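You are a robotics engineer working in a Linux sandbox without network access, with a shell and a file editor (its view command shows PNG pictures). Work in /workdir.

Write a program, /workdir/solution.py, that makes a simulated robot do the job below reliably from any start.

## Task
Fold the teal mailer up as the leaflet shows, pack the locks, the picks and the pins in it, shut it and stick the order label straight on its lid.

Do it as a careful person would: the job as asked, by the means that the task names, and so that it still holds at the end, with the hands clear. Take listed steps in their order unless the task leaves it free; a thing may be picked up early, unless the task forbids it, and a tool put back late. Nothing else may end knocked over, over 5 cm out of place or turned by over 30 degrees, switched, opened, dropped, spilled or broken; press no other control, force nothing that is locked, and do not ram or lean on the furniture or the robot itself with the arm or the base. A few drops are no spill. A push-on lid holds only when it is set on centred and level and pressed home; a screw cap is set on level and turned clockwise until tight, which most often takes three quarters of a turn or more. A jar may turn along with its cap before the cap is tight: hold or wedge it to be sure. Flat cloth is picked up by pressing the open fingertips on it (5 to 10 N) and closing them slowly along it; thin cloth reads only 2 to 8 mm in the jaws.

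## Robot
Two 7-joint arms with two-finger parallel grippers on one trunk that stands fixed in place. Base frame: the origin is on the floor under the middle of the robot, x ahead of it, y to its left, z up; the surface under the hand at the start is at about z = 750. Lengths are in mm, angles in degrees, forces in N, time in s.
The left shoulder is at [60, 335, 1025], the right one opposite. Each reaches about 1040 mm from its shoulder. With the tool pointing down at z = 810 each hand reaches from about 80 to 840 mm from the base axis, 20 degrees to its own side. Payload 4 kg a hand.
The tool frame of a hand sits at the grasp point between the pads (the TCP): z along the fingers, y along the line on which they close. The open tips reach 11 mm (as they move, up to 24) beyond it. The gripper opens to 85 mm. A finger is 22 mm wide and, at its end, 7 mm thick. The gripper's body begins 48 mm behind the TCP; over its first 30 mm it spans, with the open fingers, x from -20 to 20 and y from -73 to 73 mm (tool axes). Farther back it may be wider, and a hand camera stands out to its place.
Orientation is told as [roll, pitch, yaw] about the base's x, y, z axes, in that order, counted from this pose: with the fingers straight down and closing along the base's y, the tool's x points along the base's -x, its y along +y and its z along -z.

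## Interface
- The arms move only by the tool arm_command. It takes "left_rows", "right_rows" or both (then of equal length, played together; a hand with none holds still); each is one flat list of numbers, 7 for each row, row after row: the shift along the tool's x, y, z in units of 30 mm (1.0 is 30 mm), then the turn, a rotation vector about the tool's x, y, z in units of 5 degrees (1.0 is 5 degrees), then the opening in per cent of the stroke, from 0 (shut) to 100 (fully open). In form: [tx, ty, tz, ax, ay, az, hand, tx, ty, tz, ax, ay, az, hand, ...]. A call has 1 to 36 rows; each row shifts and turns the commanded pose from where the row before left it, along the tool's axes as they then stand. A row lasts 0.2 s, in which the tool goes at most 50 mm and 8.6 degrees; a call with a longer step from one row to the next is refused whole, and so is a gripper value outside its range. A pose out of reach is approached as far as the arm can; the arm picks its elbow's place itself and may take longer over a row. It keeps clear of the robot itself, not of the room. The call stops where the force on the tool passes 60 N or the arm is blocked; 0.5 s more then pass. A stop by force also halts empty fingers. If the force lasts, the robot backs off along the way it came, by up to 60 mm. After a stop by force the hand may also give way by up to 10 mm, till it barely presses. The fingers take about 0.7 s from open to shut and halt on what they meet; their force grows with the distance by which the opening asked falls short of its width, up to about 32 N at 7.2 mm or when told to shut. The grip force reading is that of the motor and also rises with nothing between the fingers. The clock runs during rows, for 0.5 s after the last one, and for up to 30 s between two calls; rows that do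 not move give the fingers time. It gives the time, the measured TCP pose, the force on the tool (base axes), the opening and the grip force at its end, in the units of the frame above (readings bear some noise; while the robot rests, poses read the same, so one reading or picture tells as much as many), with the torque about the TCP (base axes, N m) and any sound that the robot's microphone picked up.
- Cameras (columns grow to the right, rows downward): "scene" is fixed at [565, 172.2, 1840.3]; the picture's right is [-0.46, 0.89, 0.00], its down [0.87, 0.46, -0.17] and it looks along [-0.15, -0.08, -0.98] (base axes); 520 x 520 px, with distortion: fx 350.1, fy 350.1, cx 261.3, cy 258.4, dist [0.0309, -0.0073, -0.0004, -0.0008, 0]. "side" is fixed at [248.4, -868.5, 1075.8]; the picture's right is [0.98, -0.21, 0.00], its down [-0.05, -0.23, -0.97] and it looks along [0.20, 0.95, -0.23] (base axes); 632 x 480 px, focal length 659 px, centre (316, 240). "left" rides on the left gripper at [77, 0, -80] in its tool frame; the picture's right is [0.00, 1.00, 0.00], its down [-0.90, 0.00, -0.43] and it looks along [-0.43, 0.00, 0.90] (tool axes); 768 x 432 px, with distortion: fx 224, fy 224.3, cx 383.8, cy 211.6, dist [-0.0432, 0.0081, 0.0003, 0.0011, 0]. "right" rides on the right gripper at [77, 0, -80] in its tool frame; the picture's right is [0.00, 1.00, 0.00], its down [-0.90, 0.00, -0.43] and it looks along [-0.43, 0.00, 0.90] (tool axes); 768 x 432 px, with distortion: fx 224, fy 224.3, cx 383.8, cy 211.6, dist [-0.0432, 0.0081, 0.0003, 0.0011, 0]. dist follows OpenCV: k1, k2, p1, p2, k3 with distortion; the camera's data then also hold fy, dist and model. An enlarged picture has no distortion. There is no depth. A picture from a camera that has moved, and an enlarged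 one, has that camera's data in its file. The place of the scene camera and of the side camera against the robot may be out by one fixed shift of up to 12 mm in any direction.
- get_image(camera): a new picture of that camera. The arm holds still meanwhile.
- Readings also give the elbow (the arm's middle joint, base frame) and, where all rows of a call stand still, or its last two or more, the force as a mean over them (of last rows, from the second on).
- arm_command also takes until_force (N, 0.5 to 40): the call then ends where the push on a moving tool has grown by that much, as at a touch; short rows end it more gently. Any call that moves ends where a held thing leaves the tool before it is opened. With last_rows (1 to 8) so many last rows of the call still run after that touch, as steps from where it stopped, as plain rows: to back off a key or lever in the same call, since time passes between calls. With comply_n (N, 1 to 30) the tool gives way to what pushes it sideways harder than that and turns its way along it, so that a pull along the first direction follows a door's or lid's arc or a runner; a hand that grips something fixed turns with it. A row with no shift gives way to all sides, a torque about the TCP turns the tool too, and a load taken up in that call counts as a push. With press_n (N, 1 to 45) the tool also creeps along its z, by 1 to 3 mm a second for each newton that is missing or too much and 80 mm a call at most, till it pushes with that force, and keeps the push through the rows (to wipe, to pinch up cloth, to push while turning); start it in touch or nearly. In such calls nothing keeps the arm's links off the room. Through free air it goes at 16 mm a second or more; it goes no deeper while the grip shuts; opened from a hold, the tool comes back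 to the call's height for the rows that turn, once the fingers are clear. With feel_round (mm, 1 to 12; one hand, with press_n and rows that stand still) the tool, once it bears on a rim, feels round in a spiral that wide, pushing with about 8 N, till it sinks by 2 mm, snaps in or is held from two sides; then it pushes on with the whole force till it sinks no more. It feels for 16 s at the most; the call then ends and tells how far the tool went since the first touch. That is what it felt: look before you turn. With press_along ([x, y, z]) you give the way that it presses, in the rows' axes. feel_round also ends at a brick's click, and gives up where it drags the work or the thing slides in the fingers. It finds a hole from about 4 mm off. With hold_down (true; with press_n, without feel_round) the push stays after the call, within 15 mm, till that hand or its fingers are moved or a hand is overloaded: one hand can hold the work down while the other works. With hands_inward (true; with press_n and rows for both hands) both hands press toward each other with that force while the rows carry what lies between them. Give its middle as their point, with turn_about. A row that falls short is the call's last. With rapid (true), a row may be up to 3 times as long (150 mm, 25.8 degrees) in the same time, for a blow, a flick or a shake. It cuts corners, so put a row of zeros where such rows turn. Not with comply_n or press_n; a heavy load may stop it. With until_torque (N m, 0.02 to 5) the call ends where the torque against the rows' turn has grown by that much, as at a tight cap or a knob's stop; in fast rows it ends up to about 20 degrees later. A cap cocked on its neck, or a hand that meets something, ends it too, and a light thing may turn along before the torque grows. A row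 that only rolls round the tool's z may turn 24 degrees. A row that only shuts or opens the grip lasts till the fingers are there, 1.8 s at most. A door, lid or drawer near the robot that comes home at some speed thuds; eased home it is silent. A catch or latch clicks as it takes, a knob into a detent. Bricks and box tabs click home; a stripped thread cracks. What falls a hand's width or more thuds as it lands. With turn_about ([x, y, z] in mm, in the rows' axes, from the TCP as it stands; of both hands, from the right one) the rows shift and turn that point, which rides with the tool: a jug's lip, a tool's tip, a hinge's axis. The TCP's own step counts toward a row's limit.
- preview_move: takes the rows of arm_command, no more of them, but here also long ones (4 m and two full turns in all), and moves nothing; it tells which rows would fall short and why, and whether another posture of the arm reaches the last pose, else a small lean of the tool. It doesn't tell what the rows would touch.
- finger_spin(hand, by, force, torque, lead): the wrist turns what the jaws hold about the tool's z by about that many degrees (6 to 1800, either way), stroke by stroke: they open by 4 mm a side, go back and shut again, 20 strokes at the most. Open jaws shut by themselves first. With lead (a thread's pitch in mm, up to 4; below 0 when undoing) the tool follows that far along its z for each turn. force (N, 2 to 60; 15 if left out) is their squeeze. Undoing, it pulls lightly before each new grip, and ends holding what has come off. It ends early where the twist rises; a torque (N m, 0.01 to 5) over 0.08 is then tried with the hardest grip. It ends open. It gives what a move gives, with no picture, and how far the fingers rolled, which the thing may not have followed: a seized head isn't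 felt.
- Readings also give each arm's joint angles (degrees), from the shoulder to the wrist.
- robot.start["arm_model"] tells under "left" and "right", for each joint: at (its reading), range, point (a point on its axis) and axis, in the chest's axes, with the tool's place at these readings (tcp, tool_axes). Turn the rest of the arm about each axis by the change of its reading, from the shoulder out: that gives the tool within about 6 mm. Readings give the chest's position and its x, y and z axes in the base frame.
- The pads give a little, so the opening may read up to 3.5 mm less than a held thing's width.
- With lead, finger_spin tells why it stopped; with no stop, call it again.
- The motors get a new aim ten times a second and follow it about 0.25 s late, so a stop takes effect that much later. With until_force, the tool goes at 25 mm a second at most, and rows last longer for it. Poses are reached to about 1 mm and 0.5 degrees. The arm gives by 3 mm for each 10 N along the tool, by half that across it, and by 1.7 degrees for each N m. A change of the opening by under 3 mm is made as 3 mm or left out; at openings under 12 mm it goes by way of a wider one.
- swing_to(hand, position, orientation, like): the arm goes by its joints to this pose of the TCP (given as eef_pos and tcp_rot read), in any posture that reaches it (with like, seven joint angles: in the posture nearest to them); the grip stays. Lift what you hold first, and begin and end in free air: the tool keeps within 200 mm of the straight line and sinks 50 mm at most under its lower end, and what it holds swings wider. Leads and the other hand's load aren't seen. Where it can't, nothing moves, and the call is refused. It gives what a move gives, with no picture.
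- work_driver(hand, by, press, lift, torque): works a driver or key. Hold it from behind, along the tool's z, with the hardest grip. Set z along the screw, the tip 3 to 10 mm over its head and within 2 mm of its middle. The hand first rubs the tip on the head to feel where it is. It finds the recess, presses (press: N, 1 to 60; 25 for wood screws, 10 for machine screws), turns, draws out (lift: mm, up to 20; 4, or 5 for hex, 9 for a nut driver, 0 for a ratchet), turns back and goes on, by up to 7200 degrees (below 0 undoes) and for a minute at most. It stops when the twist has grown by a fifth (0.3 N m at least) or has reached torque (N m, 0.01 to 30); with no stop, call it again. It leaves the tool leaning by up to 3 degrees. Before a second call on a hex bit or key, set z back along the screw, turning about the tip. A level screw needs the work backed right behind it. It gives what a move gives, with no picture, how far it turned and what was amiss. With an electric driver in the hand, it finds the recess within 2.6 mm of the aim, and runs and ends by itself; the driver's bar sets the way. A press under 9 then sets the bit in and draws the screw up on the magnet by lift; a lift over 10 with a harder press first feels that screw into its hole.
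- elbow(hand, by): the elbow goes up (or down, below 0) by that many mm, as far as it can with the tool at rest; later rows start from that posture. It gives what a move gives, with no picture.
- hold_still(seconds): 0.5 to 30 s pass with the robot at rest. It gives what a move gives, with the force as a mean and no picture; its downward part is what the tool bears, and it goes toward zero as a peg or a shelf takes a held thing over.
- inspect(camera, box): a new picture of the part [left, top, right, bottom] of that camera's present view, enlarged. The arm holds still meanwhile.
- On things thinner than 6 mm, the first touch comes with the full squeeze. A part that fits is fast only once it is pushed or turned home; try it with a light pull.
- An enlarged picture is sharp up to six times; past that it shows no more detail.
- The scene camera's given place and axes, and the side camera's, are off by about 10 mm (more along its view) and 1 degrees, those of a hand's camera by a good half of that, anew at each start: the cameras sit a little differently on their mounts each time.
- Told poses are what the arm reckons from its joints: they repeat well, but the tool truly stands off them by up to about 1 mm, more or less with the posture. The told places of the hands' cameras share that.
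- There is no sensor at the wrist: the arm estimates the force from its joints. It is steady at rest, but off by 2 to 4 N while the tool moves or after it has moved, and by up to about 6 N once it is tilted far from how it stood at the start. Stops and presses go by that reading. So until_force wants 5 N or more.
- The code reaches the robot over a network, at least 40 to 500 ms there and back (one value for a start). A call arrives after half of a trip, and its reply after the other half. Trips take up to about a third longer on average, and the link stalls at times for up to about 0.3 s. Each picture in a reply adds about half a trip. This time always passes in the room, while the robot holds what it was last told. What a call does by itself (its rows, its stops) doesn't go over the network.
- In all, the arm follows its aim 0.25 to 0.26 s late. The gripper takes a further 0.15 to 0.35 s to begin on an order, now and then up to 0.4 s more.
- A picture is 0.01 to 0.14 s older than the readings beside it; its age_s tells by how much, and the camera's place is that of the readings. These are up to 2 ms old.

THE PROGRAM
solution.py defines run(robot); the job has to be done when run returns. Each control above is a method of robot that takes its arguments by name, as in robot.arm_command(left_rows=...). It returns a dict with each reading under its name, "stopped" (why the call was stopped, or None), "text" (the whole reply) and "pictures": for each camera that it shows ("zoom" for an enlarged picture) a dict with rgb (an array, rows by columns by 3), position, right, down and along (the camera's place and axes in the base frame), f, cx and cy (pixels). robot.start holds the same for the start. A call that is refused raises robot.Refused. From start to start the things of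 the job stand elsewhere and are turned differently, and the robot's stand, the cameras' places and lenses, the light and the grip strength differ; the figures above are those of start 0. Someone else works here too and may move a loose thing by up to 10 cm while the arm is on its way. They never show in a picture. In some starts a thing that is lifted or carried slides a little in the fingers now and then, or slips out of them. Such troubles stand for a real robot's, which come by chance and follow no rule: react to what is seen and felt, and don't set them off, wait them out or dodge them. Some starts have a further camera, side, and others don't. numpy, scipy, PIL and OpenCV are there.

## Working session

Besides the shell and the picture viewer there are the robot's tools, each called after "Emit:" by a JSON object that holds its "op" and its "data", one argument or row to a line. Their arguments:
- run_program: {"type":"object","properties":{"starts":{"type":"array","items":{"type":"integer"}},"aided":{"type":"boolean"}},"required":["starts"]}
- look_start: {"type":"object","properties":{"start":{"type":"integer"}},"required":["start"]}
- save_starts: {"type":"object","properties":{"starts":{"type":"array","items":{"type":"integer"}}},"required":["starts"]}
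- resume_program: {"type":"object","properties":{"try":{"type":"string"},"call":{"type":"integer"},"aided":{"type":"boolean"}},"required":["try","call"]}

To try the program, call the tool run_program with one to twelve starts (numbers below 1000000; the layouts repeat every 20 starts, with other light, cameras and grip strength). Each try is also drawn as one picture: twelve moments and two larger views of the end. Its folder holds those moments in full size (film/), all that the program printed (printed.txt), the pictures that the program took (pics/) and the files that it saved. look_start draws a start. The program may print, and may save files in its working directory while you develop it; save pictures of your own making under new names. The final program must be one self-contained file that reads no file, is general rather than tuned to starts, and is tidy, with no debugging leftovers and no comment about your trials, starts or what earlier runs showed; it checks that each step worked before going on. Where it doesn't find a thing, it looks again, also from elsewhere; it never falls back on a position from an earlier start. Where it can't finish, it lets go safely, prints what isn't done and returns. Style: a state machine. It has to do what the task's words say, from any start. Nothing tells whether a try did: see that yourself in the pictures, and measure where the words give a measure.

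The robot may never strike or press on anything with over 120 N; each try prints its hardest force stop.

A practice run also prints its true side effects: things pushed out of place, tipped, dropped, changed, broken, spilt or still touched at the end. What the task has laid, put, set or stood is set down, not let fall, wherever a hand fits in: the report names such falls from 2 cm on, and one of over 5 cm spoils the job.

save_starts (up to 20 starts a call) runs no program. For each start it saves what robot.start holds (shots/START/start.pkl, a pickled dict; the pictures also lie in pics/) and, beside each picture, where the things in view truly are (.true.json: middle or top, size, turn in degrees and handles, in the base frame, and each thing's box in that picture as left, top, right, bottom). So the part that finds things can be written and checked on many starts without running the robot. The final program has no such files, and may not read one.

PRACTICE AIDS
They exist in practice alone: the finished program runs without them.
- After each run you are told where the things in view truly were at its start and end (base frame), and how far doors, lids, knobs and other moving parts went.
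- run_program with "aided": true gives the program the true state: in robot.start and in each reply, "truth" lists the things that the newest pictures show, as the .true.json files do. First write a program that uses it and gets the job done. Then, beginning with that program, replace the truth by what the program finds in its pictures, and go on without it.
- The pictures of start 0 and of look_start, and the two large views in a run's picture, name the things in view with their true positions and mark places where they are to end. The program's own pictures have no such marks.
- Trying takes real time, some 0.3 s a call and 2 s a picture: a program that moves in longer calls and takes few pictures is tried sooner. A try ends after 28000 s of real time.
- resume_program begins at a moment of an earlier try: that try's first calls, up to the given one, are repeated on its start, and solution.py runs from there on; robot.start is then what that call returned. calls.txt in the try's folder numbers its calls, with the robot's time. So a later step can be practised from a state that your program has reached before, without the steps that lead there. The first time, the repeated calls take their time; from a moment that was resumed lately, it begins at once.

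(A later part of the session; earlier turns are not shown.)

View /tmp/all_scene.png

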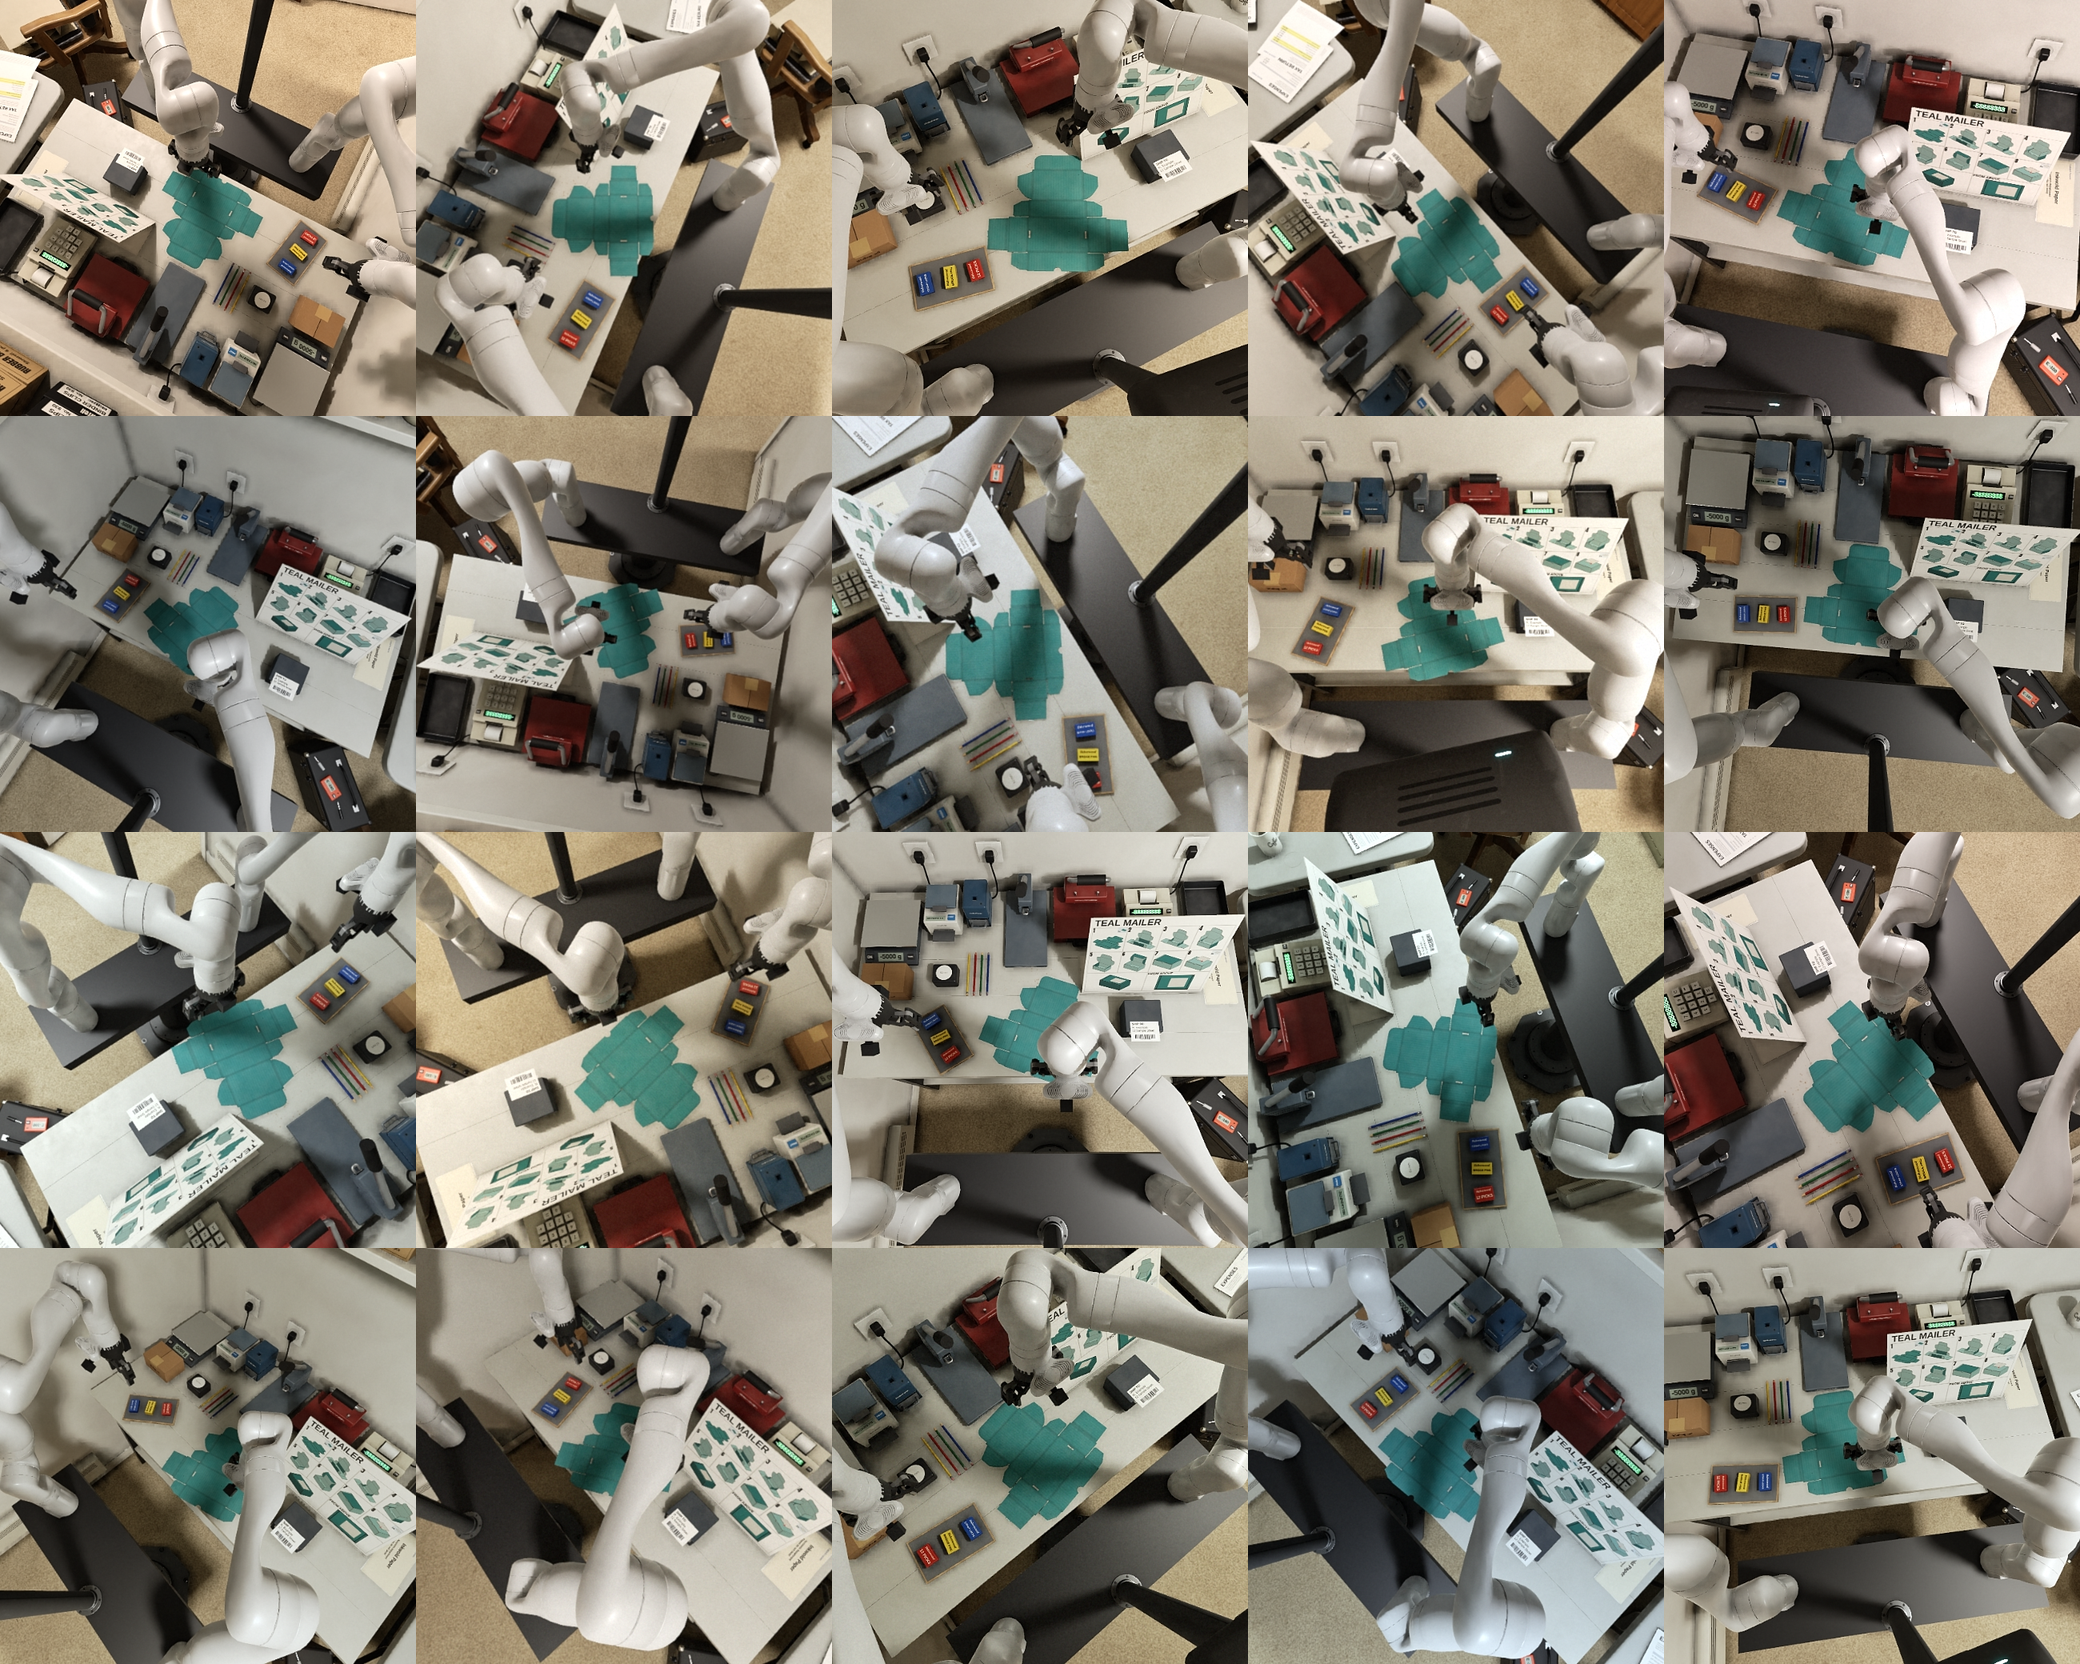

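View /tmp/a.png

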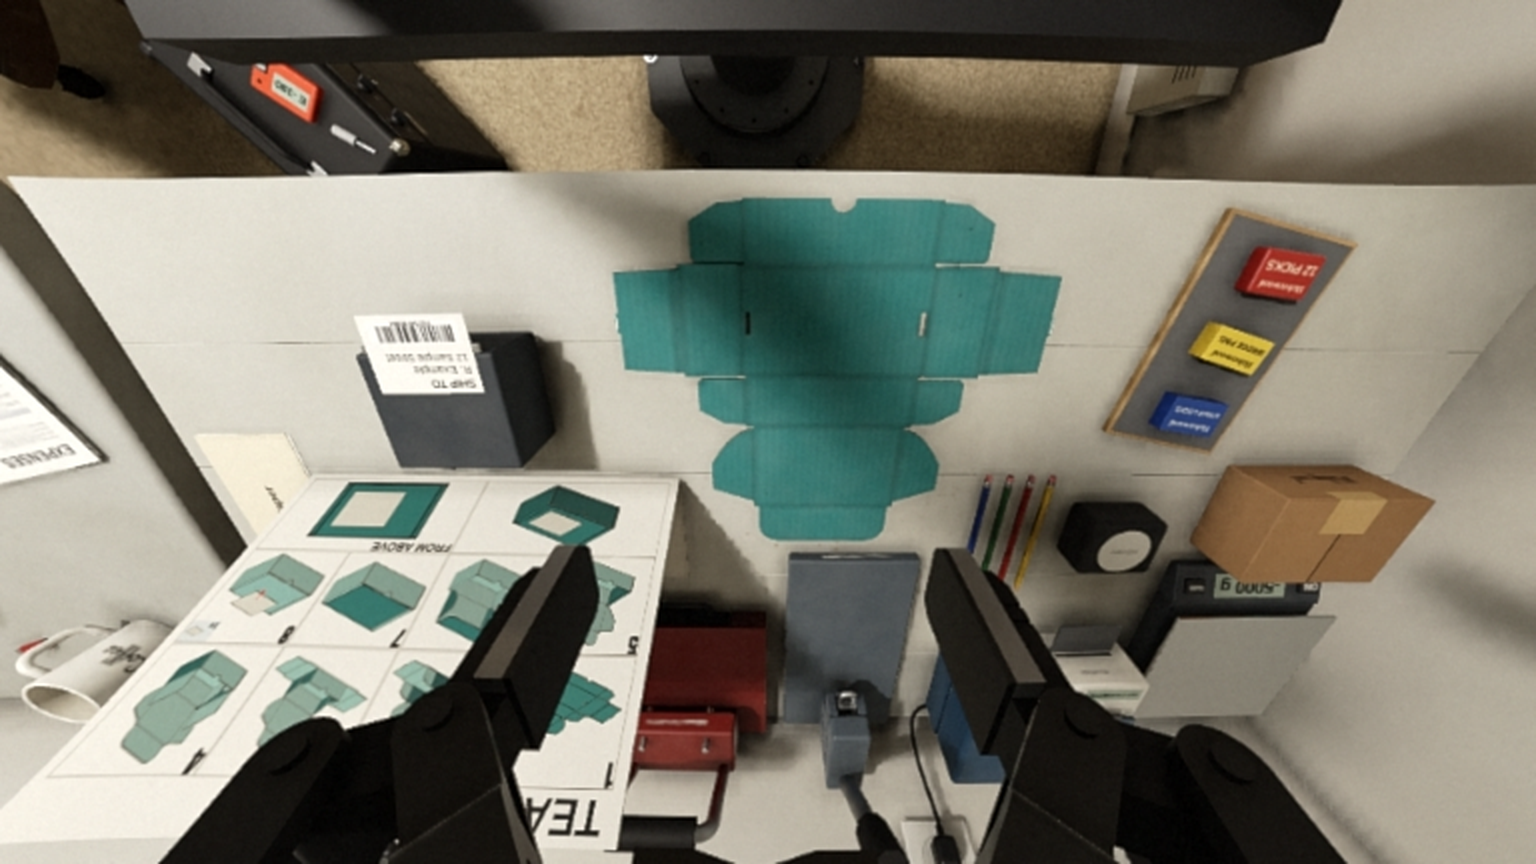

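View /tmp/b.png

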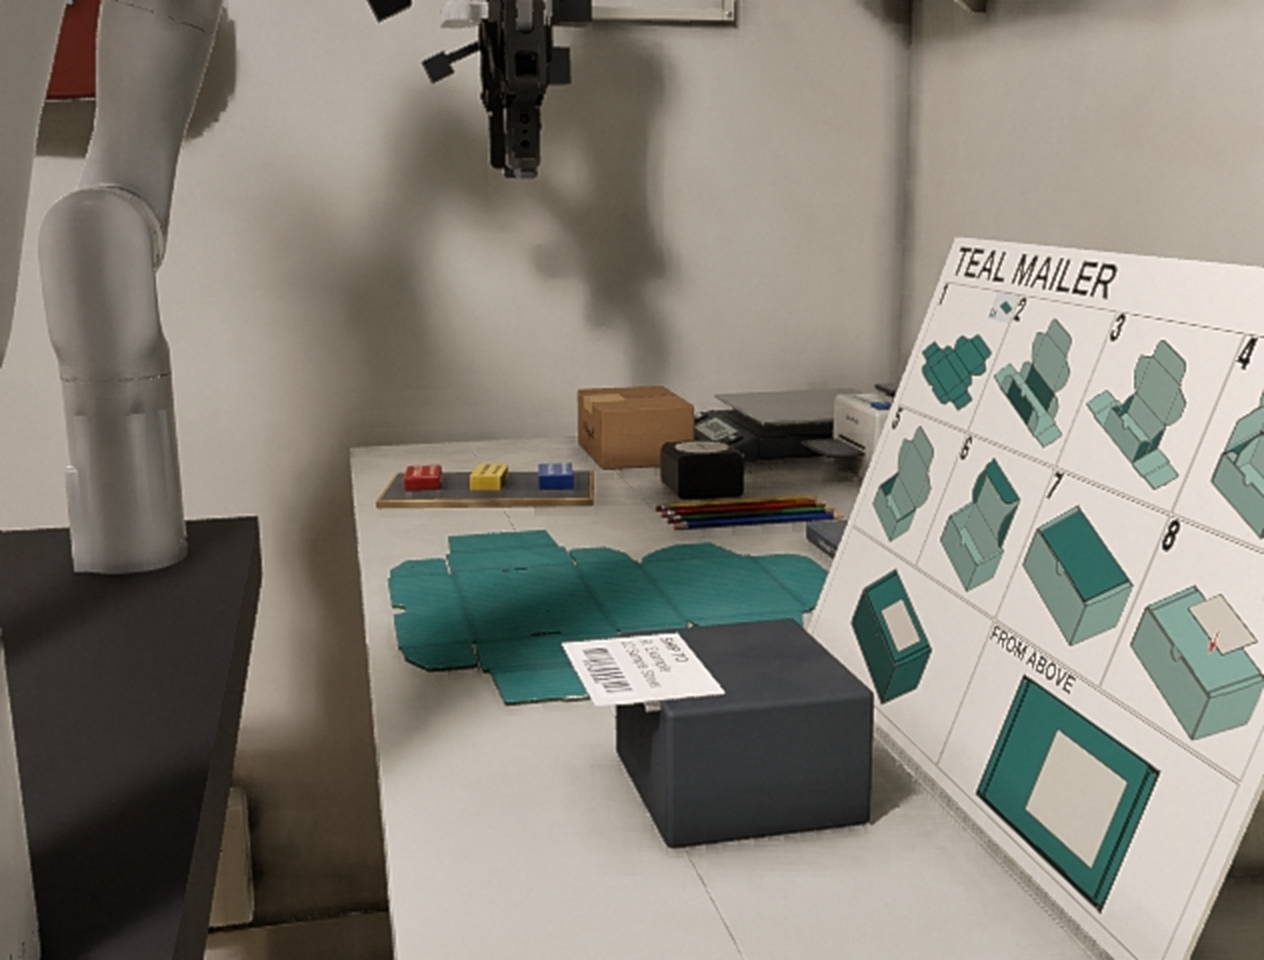

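```bash
mkdir -p /workdir/dev; cd /workdir; cat > dev/lib0.py <<'E'
import numpy as np, cv2, math
from scipy.spatial.transform import Rotation as Rot, Slerp
R0 = np.diag([-1.0, 1.0, -1.0])
def rpy2R(rpy): return Rot.from_euler('xyz', rpy, degrees=True).as_matrix() @ R0
def R2rpy(R): return Rot.from_matrix(R @ R0.T).as_euler('xyz', degrees=True)
def unit(v):
    v=np.asarray(v,float); return v/np.linalg.norm(v)
def frame(z, y):
    z=unit(z); y=np.asarray(y,float); y=unit(y-z*(y@z)); return np.column_stack([np.cross(y,z),y,z])
class Bot:
    def __init__(s, robot):
        s.r=robot; s.last=robot.start
        s.p={h:np.array(s.last[h+'_eef_pos']) for h in('left','right')}
        s.R={h:rpy2R(s.last[h+'_tcp_rot']) for h in('left','right')}
        s.g={h:min(100,s.last[h+'_opening']/0.85) for h in('left','right')}
    def sync(s,h):
        s.p[h]=np.array(s.last[h+'_eef_pos']); s.R[h]=rpy2R(s.last[h+'_tcp_rot'])
    def rows(s,h,p,R,g,step=40,ang=8):
        p0,Ra=s.p[h],s.R[h]
        rv=Rot.from_matrix(Ra.T@R).as_rotvec()
        n=int(max(1,math.ceil(np.linalg.norm(p-p0)/step),math.ceil(np.degrees(np.linalg.norm(rv))/ang)))
        out=[];Rc=Ra
        for i in range(n):
            out+=list(Rc.T@(p-p0)/n/30)+list(np.degrees(rv)/n/5)+[g]
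            Rc=Rc@Rot.from_rotvec(rv/n).as_matrix()
        return out
    def go(s,h,p=None,R=None,g=None,step=40,**kw):
        p=s.p[h] if p is None else np.array(p,float); R=s.R[h] if R is None else R; g=s.g[h] if g is None else g
        rows=s.rows(h,p,R,g,step)
        for i in range(0,len(rows),252):
            s.last=s.r.arm_command(**{h+'_rows':[float(x) for x in rows[i:i+252]]},**kw)
        s.p[h],s.R[h],s.g[h]=p,R,g
        print(h,'goal',np.round(p,1),np.round(R2rpy(R),1),'got',s.last[h+'_eef_pos'],s.last[h+'_tcp_rot'],s.last[h+'_wrist_force'],s.last['stopped'])
        return s.last
E
cat dev/lib0.py > solution.py; cat >> solution.py <<'E'
def run(robot):
    b=Bot(robot)
    print([k for k in dir(robot) if not k.startswith('_')])
    r=b.go('left',[447,420,1086])
    print(r['text']); print(list(r), list(r['pictures']))
    # look at the leaflet with the right hand: camera up, fingers toward leaflet
    r=b.go('right',[420,-200,1050],rpy2R([0,-25,0]))
    print(r['text'])
    r=robot.get_image(camera='right'); print(r['text'])
    r=robot.inspect(camera='side',box=[400,110,632,300]); print(r['text'])
    r=robot.inspect(camera='side',box=[400,240,632,470])
    r=b.go('right',[450,-275,1000],rpy2R([0,-55,0]))
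    r=robot.get_image(camera='right')
    for box in ([200,20,400,150],[380,20,580,150],[200,130,400,260],[380,130,580,260]):
        r=robot.inspect(camera='right',box=box)
    print({k:v for k,v in r['pictures']['zoom'].items() if k!='rgb'},r['pictures']['zoom']['rgb'].shape)
    r=b.go('right',[440,-200,1050],rpy2R([0,0,0]))
    r=b.go('right',[450,94,950],rpy2R([0,0,0]))
    r=robot.get_image(camera='right')
    r=robot.inspect(camera='right',box=[180,20,400,200])
    r=robot.inspect(camera='right',box=[370,20,590,200])
    r=robot.inspect(camera='right',box=[270,140,500,300])
E
```

```text
(no output)
```

Emit:
{"op": "run_program", "data": {
  "starts": [0],
  "aided": true
}}

```text
start 0: the program ran to its end; ended at 20 s after 17 calls; force stops 0; side effects: none; picture: runs/002_start0/film.png
truly, at the start (base frame, mm): teal mailer middle [387.0, 94.0, 751.0], turned -90.0 degrees; locks middle [470.0, 456.0, 767.0], turned -99.0 degrees; teal mailer inside top [391.0, 94.0, 753.0], turned -90.0 degrees; picks middle [333.0, 484.0, 767.0], turned -97.0 degrees; pins middle [401.0, 470.0, 767.0], turned -106.0 degrees; order label middle [396.0, -253.0, 825.0], turned -89.0 degrees; goods board middle [401.0, 470.0, 754.0], turned -102.0 degrees; teal mailer right outer wall middle [387.0, -22.0, 751.0], turned to -0.0 degrees (shut 90.0, open 0.0); parcel middle [592.0, 620.0, 785.0], turned -90.0 degrees; teal mailer right front ear middle [310.0, -13.0, 751.0], turned to -0.0 degrees (shut 90.0, open 0.0); teal mailer right wall top middle [387.0, -53.0, 751.0], turned to -0.0 degrees (shut 90.0, open 0.0); teal mailer front wall middle [308.0, 94.0, 751.0], turned to 0.0 degrees (shut 90.0, open 0.0); teal mailer right back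 ear middle [465.0, -13.0, 751.0], turned to 0.0 degrees (shut 90.0, open 0.0); teal mailer back wall middle [466.0, 94.0, 751.0], turned to -0.0 degrees (shut 90.0, open 0.0); teal mailer right inner wall middle [387.0, -83.0, 751.0], turned to -0.0 degrees (shut 90.0, open 0.0); label cassette middle [620.0, 420.0, 774.0], turned -90.0 degrees
truly, at the end (base frame, mm): teal mailer middle [387.0, 94.0, 751.0], turned -90.0 degrees; locks middle [470.0, 456.0, 767.0], turned -99.0 degrees; teal mailer inside top [391.0, 94.0, 753.0], turned -90.0 degrees; picks middle [333.0, 484.0, 767.0], turned -97.0 degrees; pins middle [401.0, 470.0, 767.0], turned -106.0 degrees; order label middle [396.0, -253.0, 825.0], turned -89.0 degrees; teal mailer back wall middle [466.0, 94.0, 751.0], turned to -0.0 degrees (shut 90.0, open 0.0); teal mailer left back ear middle [465.0, 201.0, 751.0], turned to 0.0 degrees (shut 90.0, open 0.0); teal mailer lid middle [544.0, 94.0, 751.0], turned to -0.0 degrees (shut 90.0, open 0.0); teal mailer left outer wall middle [387.0, 210.0, 751.0], turned to -0.0 degrees (shut 90.0, open 0.0); teal mailer right back ear middle [465.0, -13.0, 751.0], turned to 0.0 degrees (shut 90.0, open 0.0); teal mailer front wall middle [308.0, 94.0, 751.0], turned to 0.0 degrees (shut 90.0, open 0.0); teal mailer left lid wing middle [544.0, 191.0, 751.0], turned to 0.0 degrees (shut 90.0, open 0.0); teal mailer right outer wall middle [387.0, -22.0, 751.0], turned to -0.0 degrees (shut 90.0, open 0.0); teal mailer left wall top middle [387.0, 241.0, 751.0], turned to -0.0 degrees (shut 90.0, open 0.0); teal mailer right lid wing middle [544.0, -3.0, 751.0], turned to 0.0 degrees (shut 90.0, open 0.0)
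truly, parts that move: teal mailer right outer wall turns from 90 (shut) to 0 (open) degrees: -0 at the start, -0 to -0 on the way, -0 at the end; teal mailer right front ear turns from 90 (shut) to 0 (open) degrees: -0 at the start, -0 to -0 on the way, -0 at the end; teal mailer right wall top turns from 90 (shut) to 0 (open) degrees: -0 at the start, -0 to -0 on the way, -0 at the end; teal mailer front wall turns from 90 (shut) to 0 (open) degrees: 0 at the start, 0 to 0 on the way, 0 at the end; teal mailer right back ear turns from 90 (shut) to 0 (open) degrees: 0 at the start, 0 to 0 on the way, 0 at the end; teal mailer back wall turns from 90 (shut) to 0 (open) degrees: -0 at the start, -0 to -0 on the way, -0 at the end; teal mailer right inner wall turns from 90 (shut) to 0 (open) degrees: -0 at the start, -0 to -0 on the way, -0 at the end; teal mailer left inner wall turns from 90 (shut) to 0 (open) degrees: -0 at the start, -0 to -0 on the way, -0 at the end
ger_force: 0.0
left_joint angles: [16.8, 12.7, 38.4, 86.9, -7.7, 83.1, -158.2]
left_elbow: [153.8, 309.1, 1434.0]
right_eef_pos: [374.9, 30.0, 1094.3]
right_tcp_rot: [-0.1, 0.0, 0.0]
right_wrist_force: [0.0, 0.0, 0.1]
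right_wrist_torque: [0.01, 0.06, -0.05]
right_opening: 85.1
right_finger_force: 0.0
right_joint angles: [49.7, 23.0, 1.7, 68.5, -0.6, 88.6, 131.9]
right_elbow: [170.0, -208.0, 1412.1]
left joints allow a turn about the tool's z of: [340.0, -20.0]
chest position: [-0.0, -0.1, 1025.0]
chest axes: [[1.0, 0.0, 0.0], [0.0, 1.0, 0.0], [0.0, 0.0, 1.0]]
['stopped', 'text', 'time_s', 'left_eef_pos', 'left_tcp_rot', 'left_wrist_force', 'left_wrist_torque', 'left_opening', 'left_finger_force', 'left_joint angles', 'left_elbow', 'right_eef_pos', 'right_tcp_rot', 'right_wrist_force', 'right_wrist_torque', 'right_opening', 'right_finger_force', 'right_joint angles', 'right_elbow', "left joints allow a turn about the tool's z of", 'chest position', 'chest axes', 'truth', 'pictures'] []
right goal [ 420. -200. 1050.] [  0. -25.   0.] got [420.6, -198.5, 1050.4] [0.0, -24.9, 0.3] [-1.1, -0.1, -1.3] None
time_s: 4.2
left_eef_pos: [446.7, 420.2, 1086.7]
left_tcp_rot: [0.0, 0.0, 0.0]
left_wrist_force: [-0.2, 1.2, 0.7]
left_wrist_torque: [-0.17, -0.02, 0.08]
left_opening: 85.1
left_finger_force: 0.1
left_joint angles: [16.6, 12.8, 38.4, 86.8, -8.0, 83.2, -157.9]
left_elbow: [154.9, 308.9, 1434.0]
right_eef_pos: [420.6, -198.5, 1050.4]
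right_tcp_rot: [0.0, -24.9, 0.3]
right_wrist_force: [-1.1, -0.1, -1.3]
right_wrist_torque: [0.02, -0.2, 0.01]
right_opening: 85.1
right_finger_force: 0.1
right_joint angles: [37.5, -4.1, 7.6, 115.2, 16.9, 48.1, 141.5]
right_elbow: [40.1, -352.1, 1445.0]
right joints allow a turn about the tool's z of: [320.0, -30.0]
chest position: [-0.0, -0.1, 1025.0]
chest axes: [[1.0, 0.0, 0.0], [0.0, 1.0, 0.0], [0.0, 0.0, 1.0]]
taken
2.53 times; it has an f, cx and cy of its own
right goal [ 450. -275. 1000.] [  0. -55.   0.] got [444.6, -260.1, 1009.7] [-0.3, -49.4, 0.2] [-2.8, 0.3, -1.3] None
{'position': array([ 333.5, -261.1, 1004.8]), 'right': array([ 9.0e-04,  1.0e+00, -3.5e-03]), 'down': array([0.2619, 0.0032, 0.9651]), 'along': array([ 0.9651, -0.0018, -0.2618]), 'f': 727.8, 'cx': 61.2, 'cy': 273.6, 'age_s': 0.091} (435, 768, 3)
right goal [ 440. -200. 1050.] [0. 0. 0.] got [438.9, -185.1, 1060.5] [0.2, 5.6, 0.3] [0.0, 1.2, -0.2] None
right goal [450.  94. 950.] [0. 0. 0.] got [439.0, 109.1, 959.8] [-0.3, 5.7, 0.0] [0.6, -0.1, 0.5] None
```

```bash
cd /workdir/runs/002_start0; ls . pics; cat calls.txt | cut -c1-300; head -20 printed.txt
```

```text
.:
calls.txt
film
film.png
pics
printed.txt
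solution.py

pics:
000_left.json
000_left.png
000_right.json
000_right.png
000_scene.json
000_scene.png
000_side.json
000_side.png
003_right.json
003_right.png
004_zoom.json
004_zoom.png
006_zoom.json
006_zoom.png
008_right.json
008_right.png
009_zoom.json
009_zoom.png
011_zoom.json
011_zoom.png
012_zoom.json
012_zoom.png
013_zoom.json
013_zoom.png
017_right.json
017_right.png
018_zoom.json
018_zoom.png
019_zoom.json
019_zoom.png
020_zoom.json
020_zoom.png
1 1.3 s arm_command
2 4.2 s arm_command
3 4.5 s get_image
4 5.0 s inspect
5 5.6 s inspect
6 9.4 s arm_command
7 9.7 s get_image
8 10.3 s inspect
9 10.8 s inspect
10 11.4 s inspect
11 11.9 s inspect
12 15.5 s arm_command
13 18.0 s arm_command
14 18.3 s get_image
15 18.8 s inspect
16 19.4 s inspect
17 19.9 s inspect
['Refused', 'start']
left goal [ 447.  420. 1086.] [0. 0. 0.] got [446.7, 419.3, 1086.5] [0.2, 0.0, 0.0] [-0.2, 1.7, 0.8] None
time_s: 1.3
left_eef_pos: [446.7, 419.3, 1086.5]
left_tcp_rot: [0.2, 0.0, 0.0]
left_wrist_force: [-0.2, 1.7, 0.8]
left_wrist_torque: [-0.16, 0.08, -0.07]
left_opening: 85.1
left_finger_force: 0.0
left_joint angles: [16.8, 12.7, 38.4, 86.9, -7.7, 83.1, -158.2]
left_elbow: [153.8, 309.1, 1434.0]
right_eef_pos: [374.9, 30.0, 1094.3]
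right_tcp_rot: [-0.1, 0.0, 0.0]
right_wrist_force: [0.0, 0.0, 0.1]
right_wrist_torque: [0.01, 0.06, -0.05]
right_opening: 85.1
right_finger_force: 0.0
right_joint angles: [49.7, 23.0, 1.7, 68.5, -0.6, 88.6, 131.9]
right_elbow: [170.0, -208.0, 1412.1]
left joints allow a turn about the tool's z of: [340.0, -20.0]
```

View /workdir/runs/002_start0/film.png

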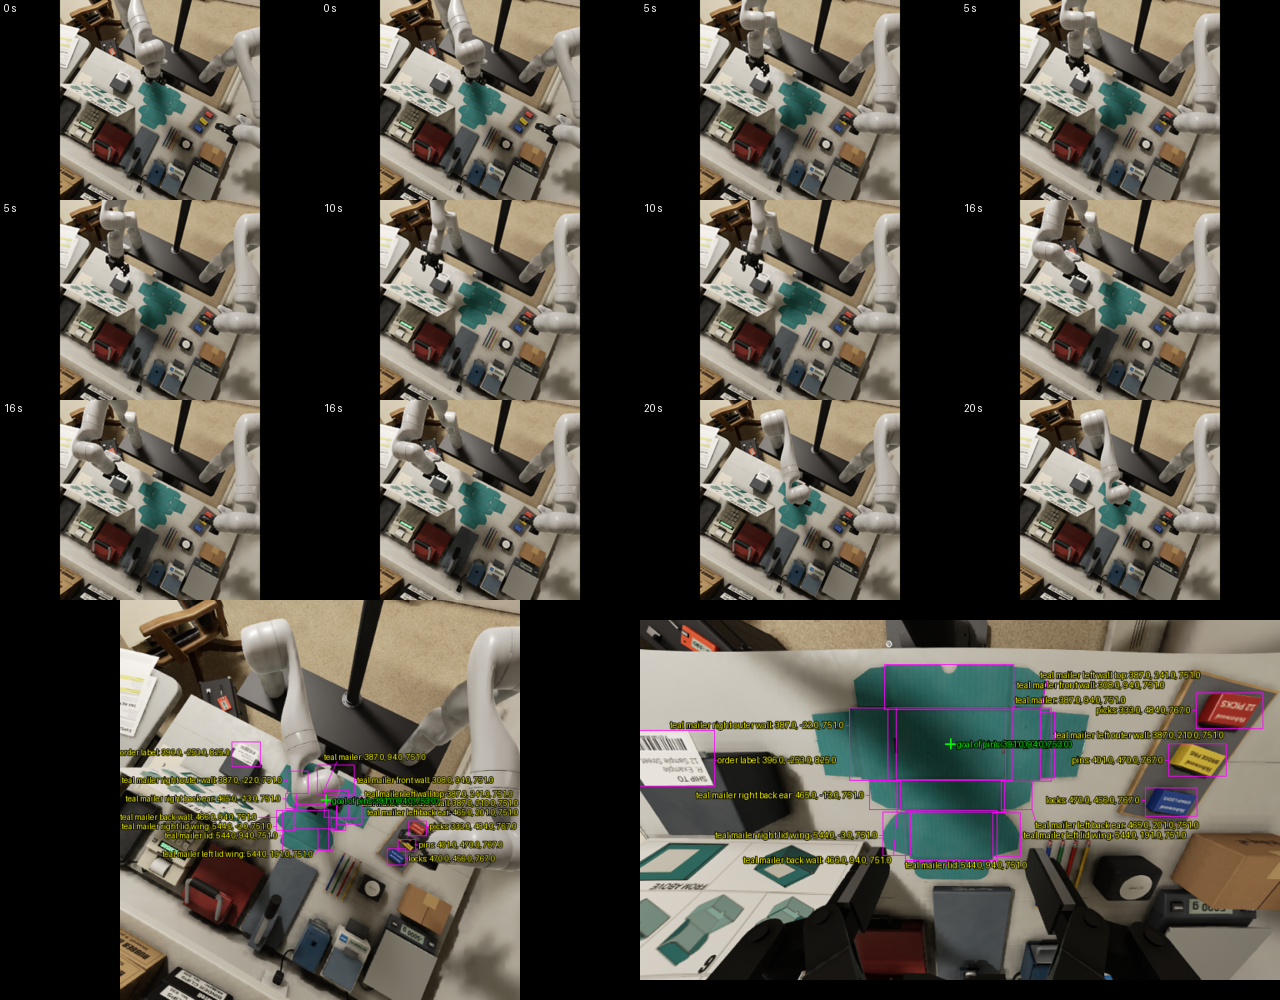

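```bash
cd /workdir/runs/002_start0/pics; python3 -c "
from PIL import Image
W=Image.new('RGB',(1536,1000))
for i,n in enumerate(['009','011','012','013']):
    im=Image.open(n+'_zoom.png'); W.paste(im,((i%2)*768,(i//2)*500))
W.rotate(180).save('/tmp/a.png')
Image.open('008_right.png').rotate(180).resize((1536,864),Image.LANCZOS).save('/tmp/b.png')
"
```

```text
(no output)
```

View /tmp/a.png

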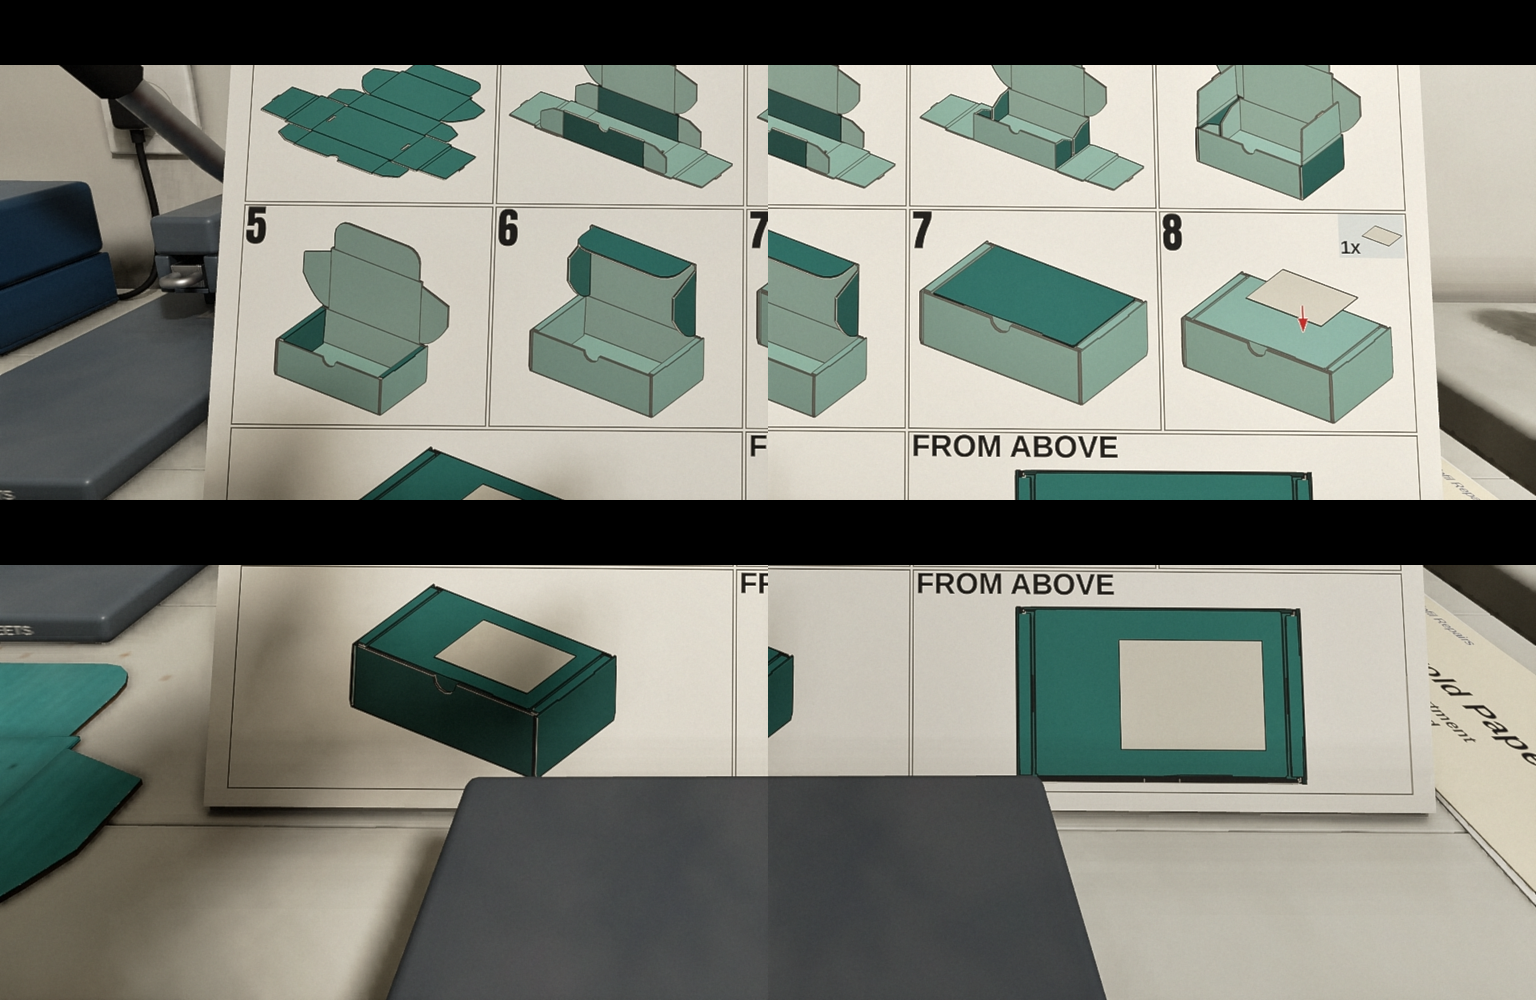

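View /workdir/runs/002_start0/pics/004_zoom.png

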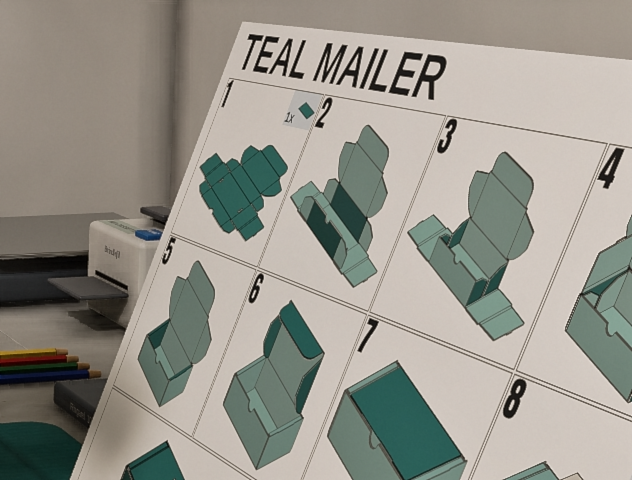

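```bash
cd /workdir/runs/002_start0/pics; python3 -c "
from PIL import Image
W=Image.new('RGB',(1100,900))
for i,n in enumerate(['018','019','020']):
    im=Image.open(n+'_zoom.png'); print(im.size); W.paste(im,((i%2)*550,(i//2)*450))
W.save('/tmp/a.png')
"; cat 018_zoom.json; echo; cat 019_zoom.json; echo; cat 020_zoom.json; echo; cat 017_right.json
```

```text
(768, 435)
(768, 435)
(768, 435)
{"position": [370.5, 107.9, 1048.3], "right": [-0.0013, 1.0, -0.0005], "down": [0.9412, 0.0013, 0.3381], "along": [0.3381, 0.0, -0.9412], "f": 511.5, "cx": 611.4, "cy": 461.7, "age_s": 0.08}
{"position": [370.5, 107.8, 1048.2], "right": [-0.0013, 1.0, -0.0006], "down": [0.9412, 0.0014, 0.338], "along": [0.338, -0.0002, -0.9412], "f": 513.8, "cx": 152.3, "cy": 461.7, "age_s": 0.075}
{"position": [370.5, 107.8, 1048.2], "right": [-0.0012, 1.0, -0.0007], "down": [0.9412, 0.0014, 0.338], "along": [0.338, -0.0003, -0.9412], "f": 599.7, "cx": 381.3, "cy": 194.5, "age_s": 0.093}
{"position": [370.5, 107.9, 1048.2], "right": [-0.0015, 1.0, -0.0011], "down": [0.9412, 0.0017, 0.3379], "along": [0.3379, -0.0006, -0.9412], "f": 224.0, "cx": 383.8, "cy": 211.6, "fy": 224.3, "dist": [-0.0432, 0.0081, 0.0003, 0.0011, 0], "model": "radial", "age_s": 0.082}
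```

View /tmp/a.png

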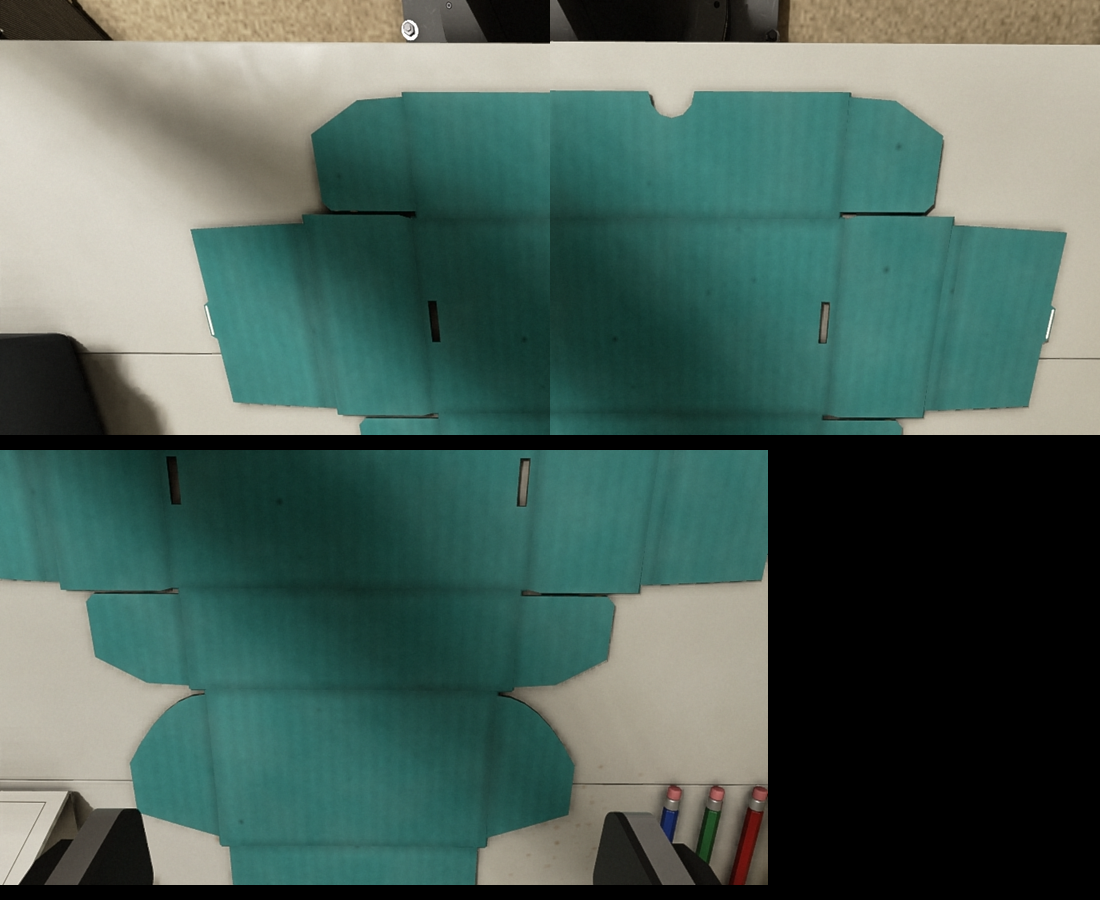

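```bash
cd /workdir; cat > dev/vis.py <<'E'
import numpy as np, cv2, json
from PIL import Image
def load(path):
    d=json.load(open(path.replace('.png','.json')))
    for k in('position','right','down','along'): d[k]=np.array(d[k],float)
    d['rgb']=np.array(Image.open(path).convert('RGB'))
    return d
def project(c,P):
    P=np.asarray(P,float)-c['position']
    z=P@c['along']; x=(P@c['right'])/z; y=(P@c['down'])/z
    if 'dist' in c:
        k1,k2,p1,p2,k3=c['dist']; r2=x*x+y*y; k=1+r2*(k1+r2*(k2+r2*k3))
        x,y=x*k+2*p1*x*y+p2*(r2+2*x*x), y*k+p1*(r2+2*y*y)+2*p2*x*y
    return np.stack([c['cx']+c['f']*x,c['cy']+c.get('fy',c['f'])*y],-1)
def rect(c,x0,x1,y0,y1,z,s):
    X,Y=np.meshgrid(np.arange(x1,x0,-1/s),np.arange(y1,y0,-1/s),indexing='ij')
    uv=project(c,np.stack([X,Y,np.full_like(X,z)],-1)).astype(np.float32)
    return cv2.remap(c['rgb'],uv[...,0],uv[...,1],cv2.INTER_CUBIC)
E
python3 -c "
import sys; sys.path.insert(0,'dev')
from vis import *
out=None
for n in ['020','018','019']:
    c=load(f'runs/002_start0/pics/{n}_zoom.png')
    r=rect(c,262,682,-126,314,752.5,3)
    if out is None: out=r
    else:
        m=r.max(2)>0; m=cv2.erode(m.astype(np.uint8),np.ones((7,7)))>0
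        out[m]=r[m]
for v in range(-120,300,20):
    r=int((682-387-v)*3); cv2.line(out,(0,r),(15,r),(255,0,0)); cv2.putText(out,str(v),(16,r+4),0,0.4,(255,0,0))
for u in range(-200,220,20):
    c=int((220+u)*3); cv2.line(out,(c,0),(c,15),(255,0,0)); cv2.putText(out,str(u),(c-10,28),0,0.4,(255,0,0))
Image.fromarray(out).save('/tmp/a.png')
"
```

```text
(no output)
```

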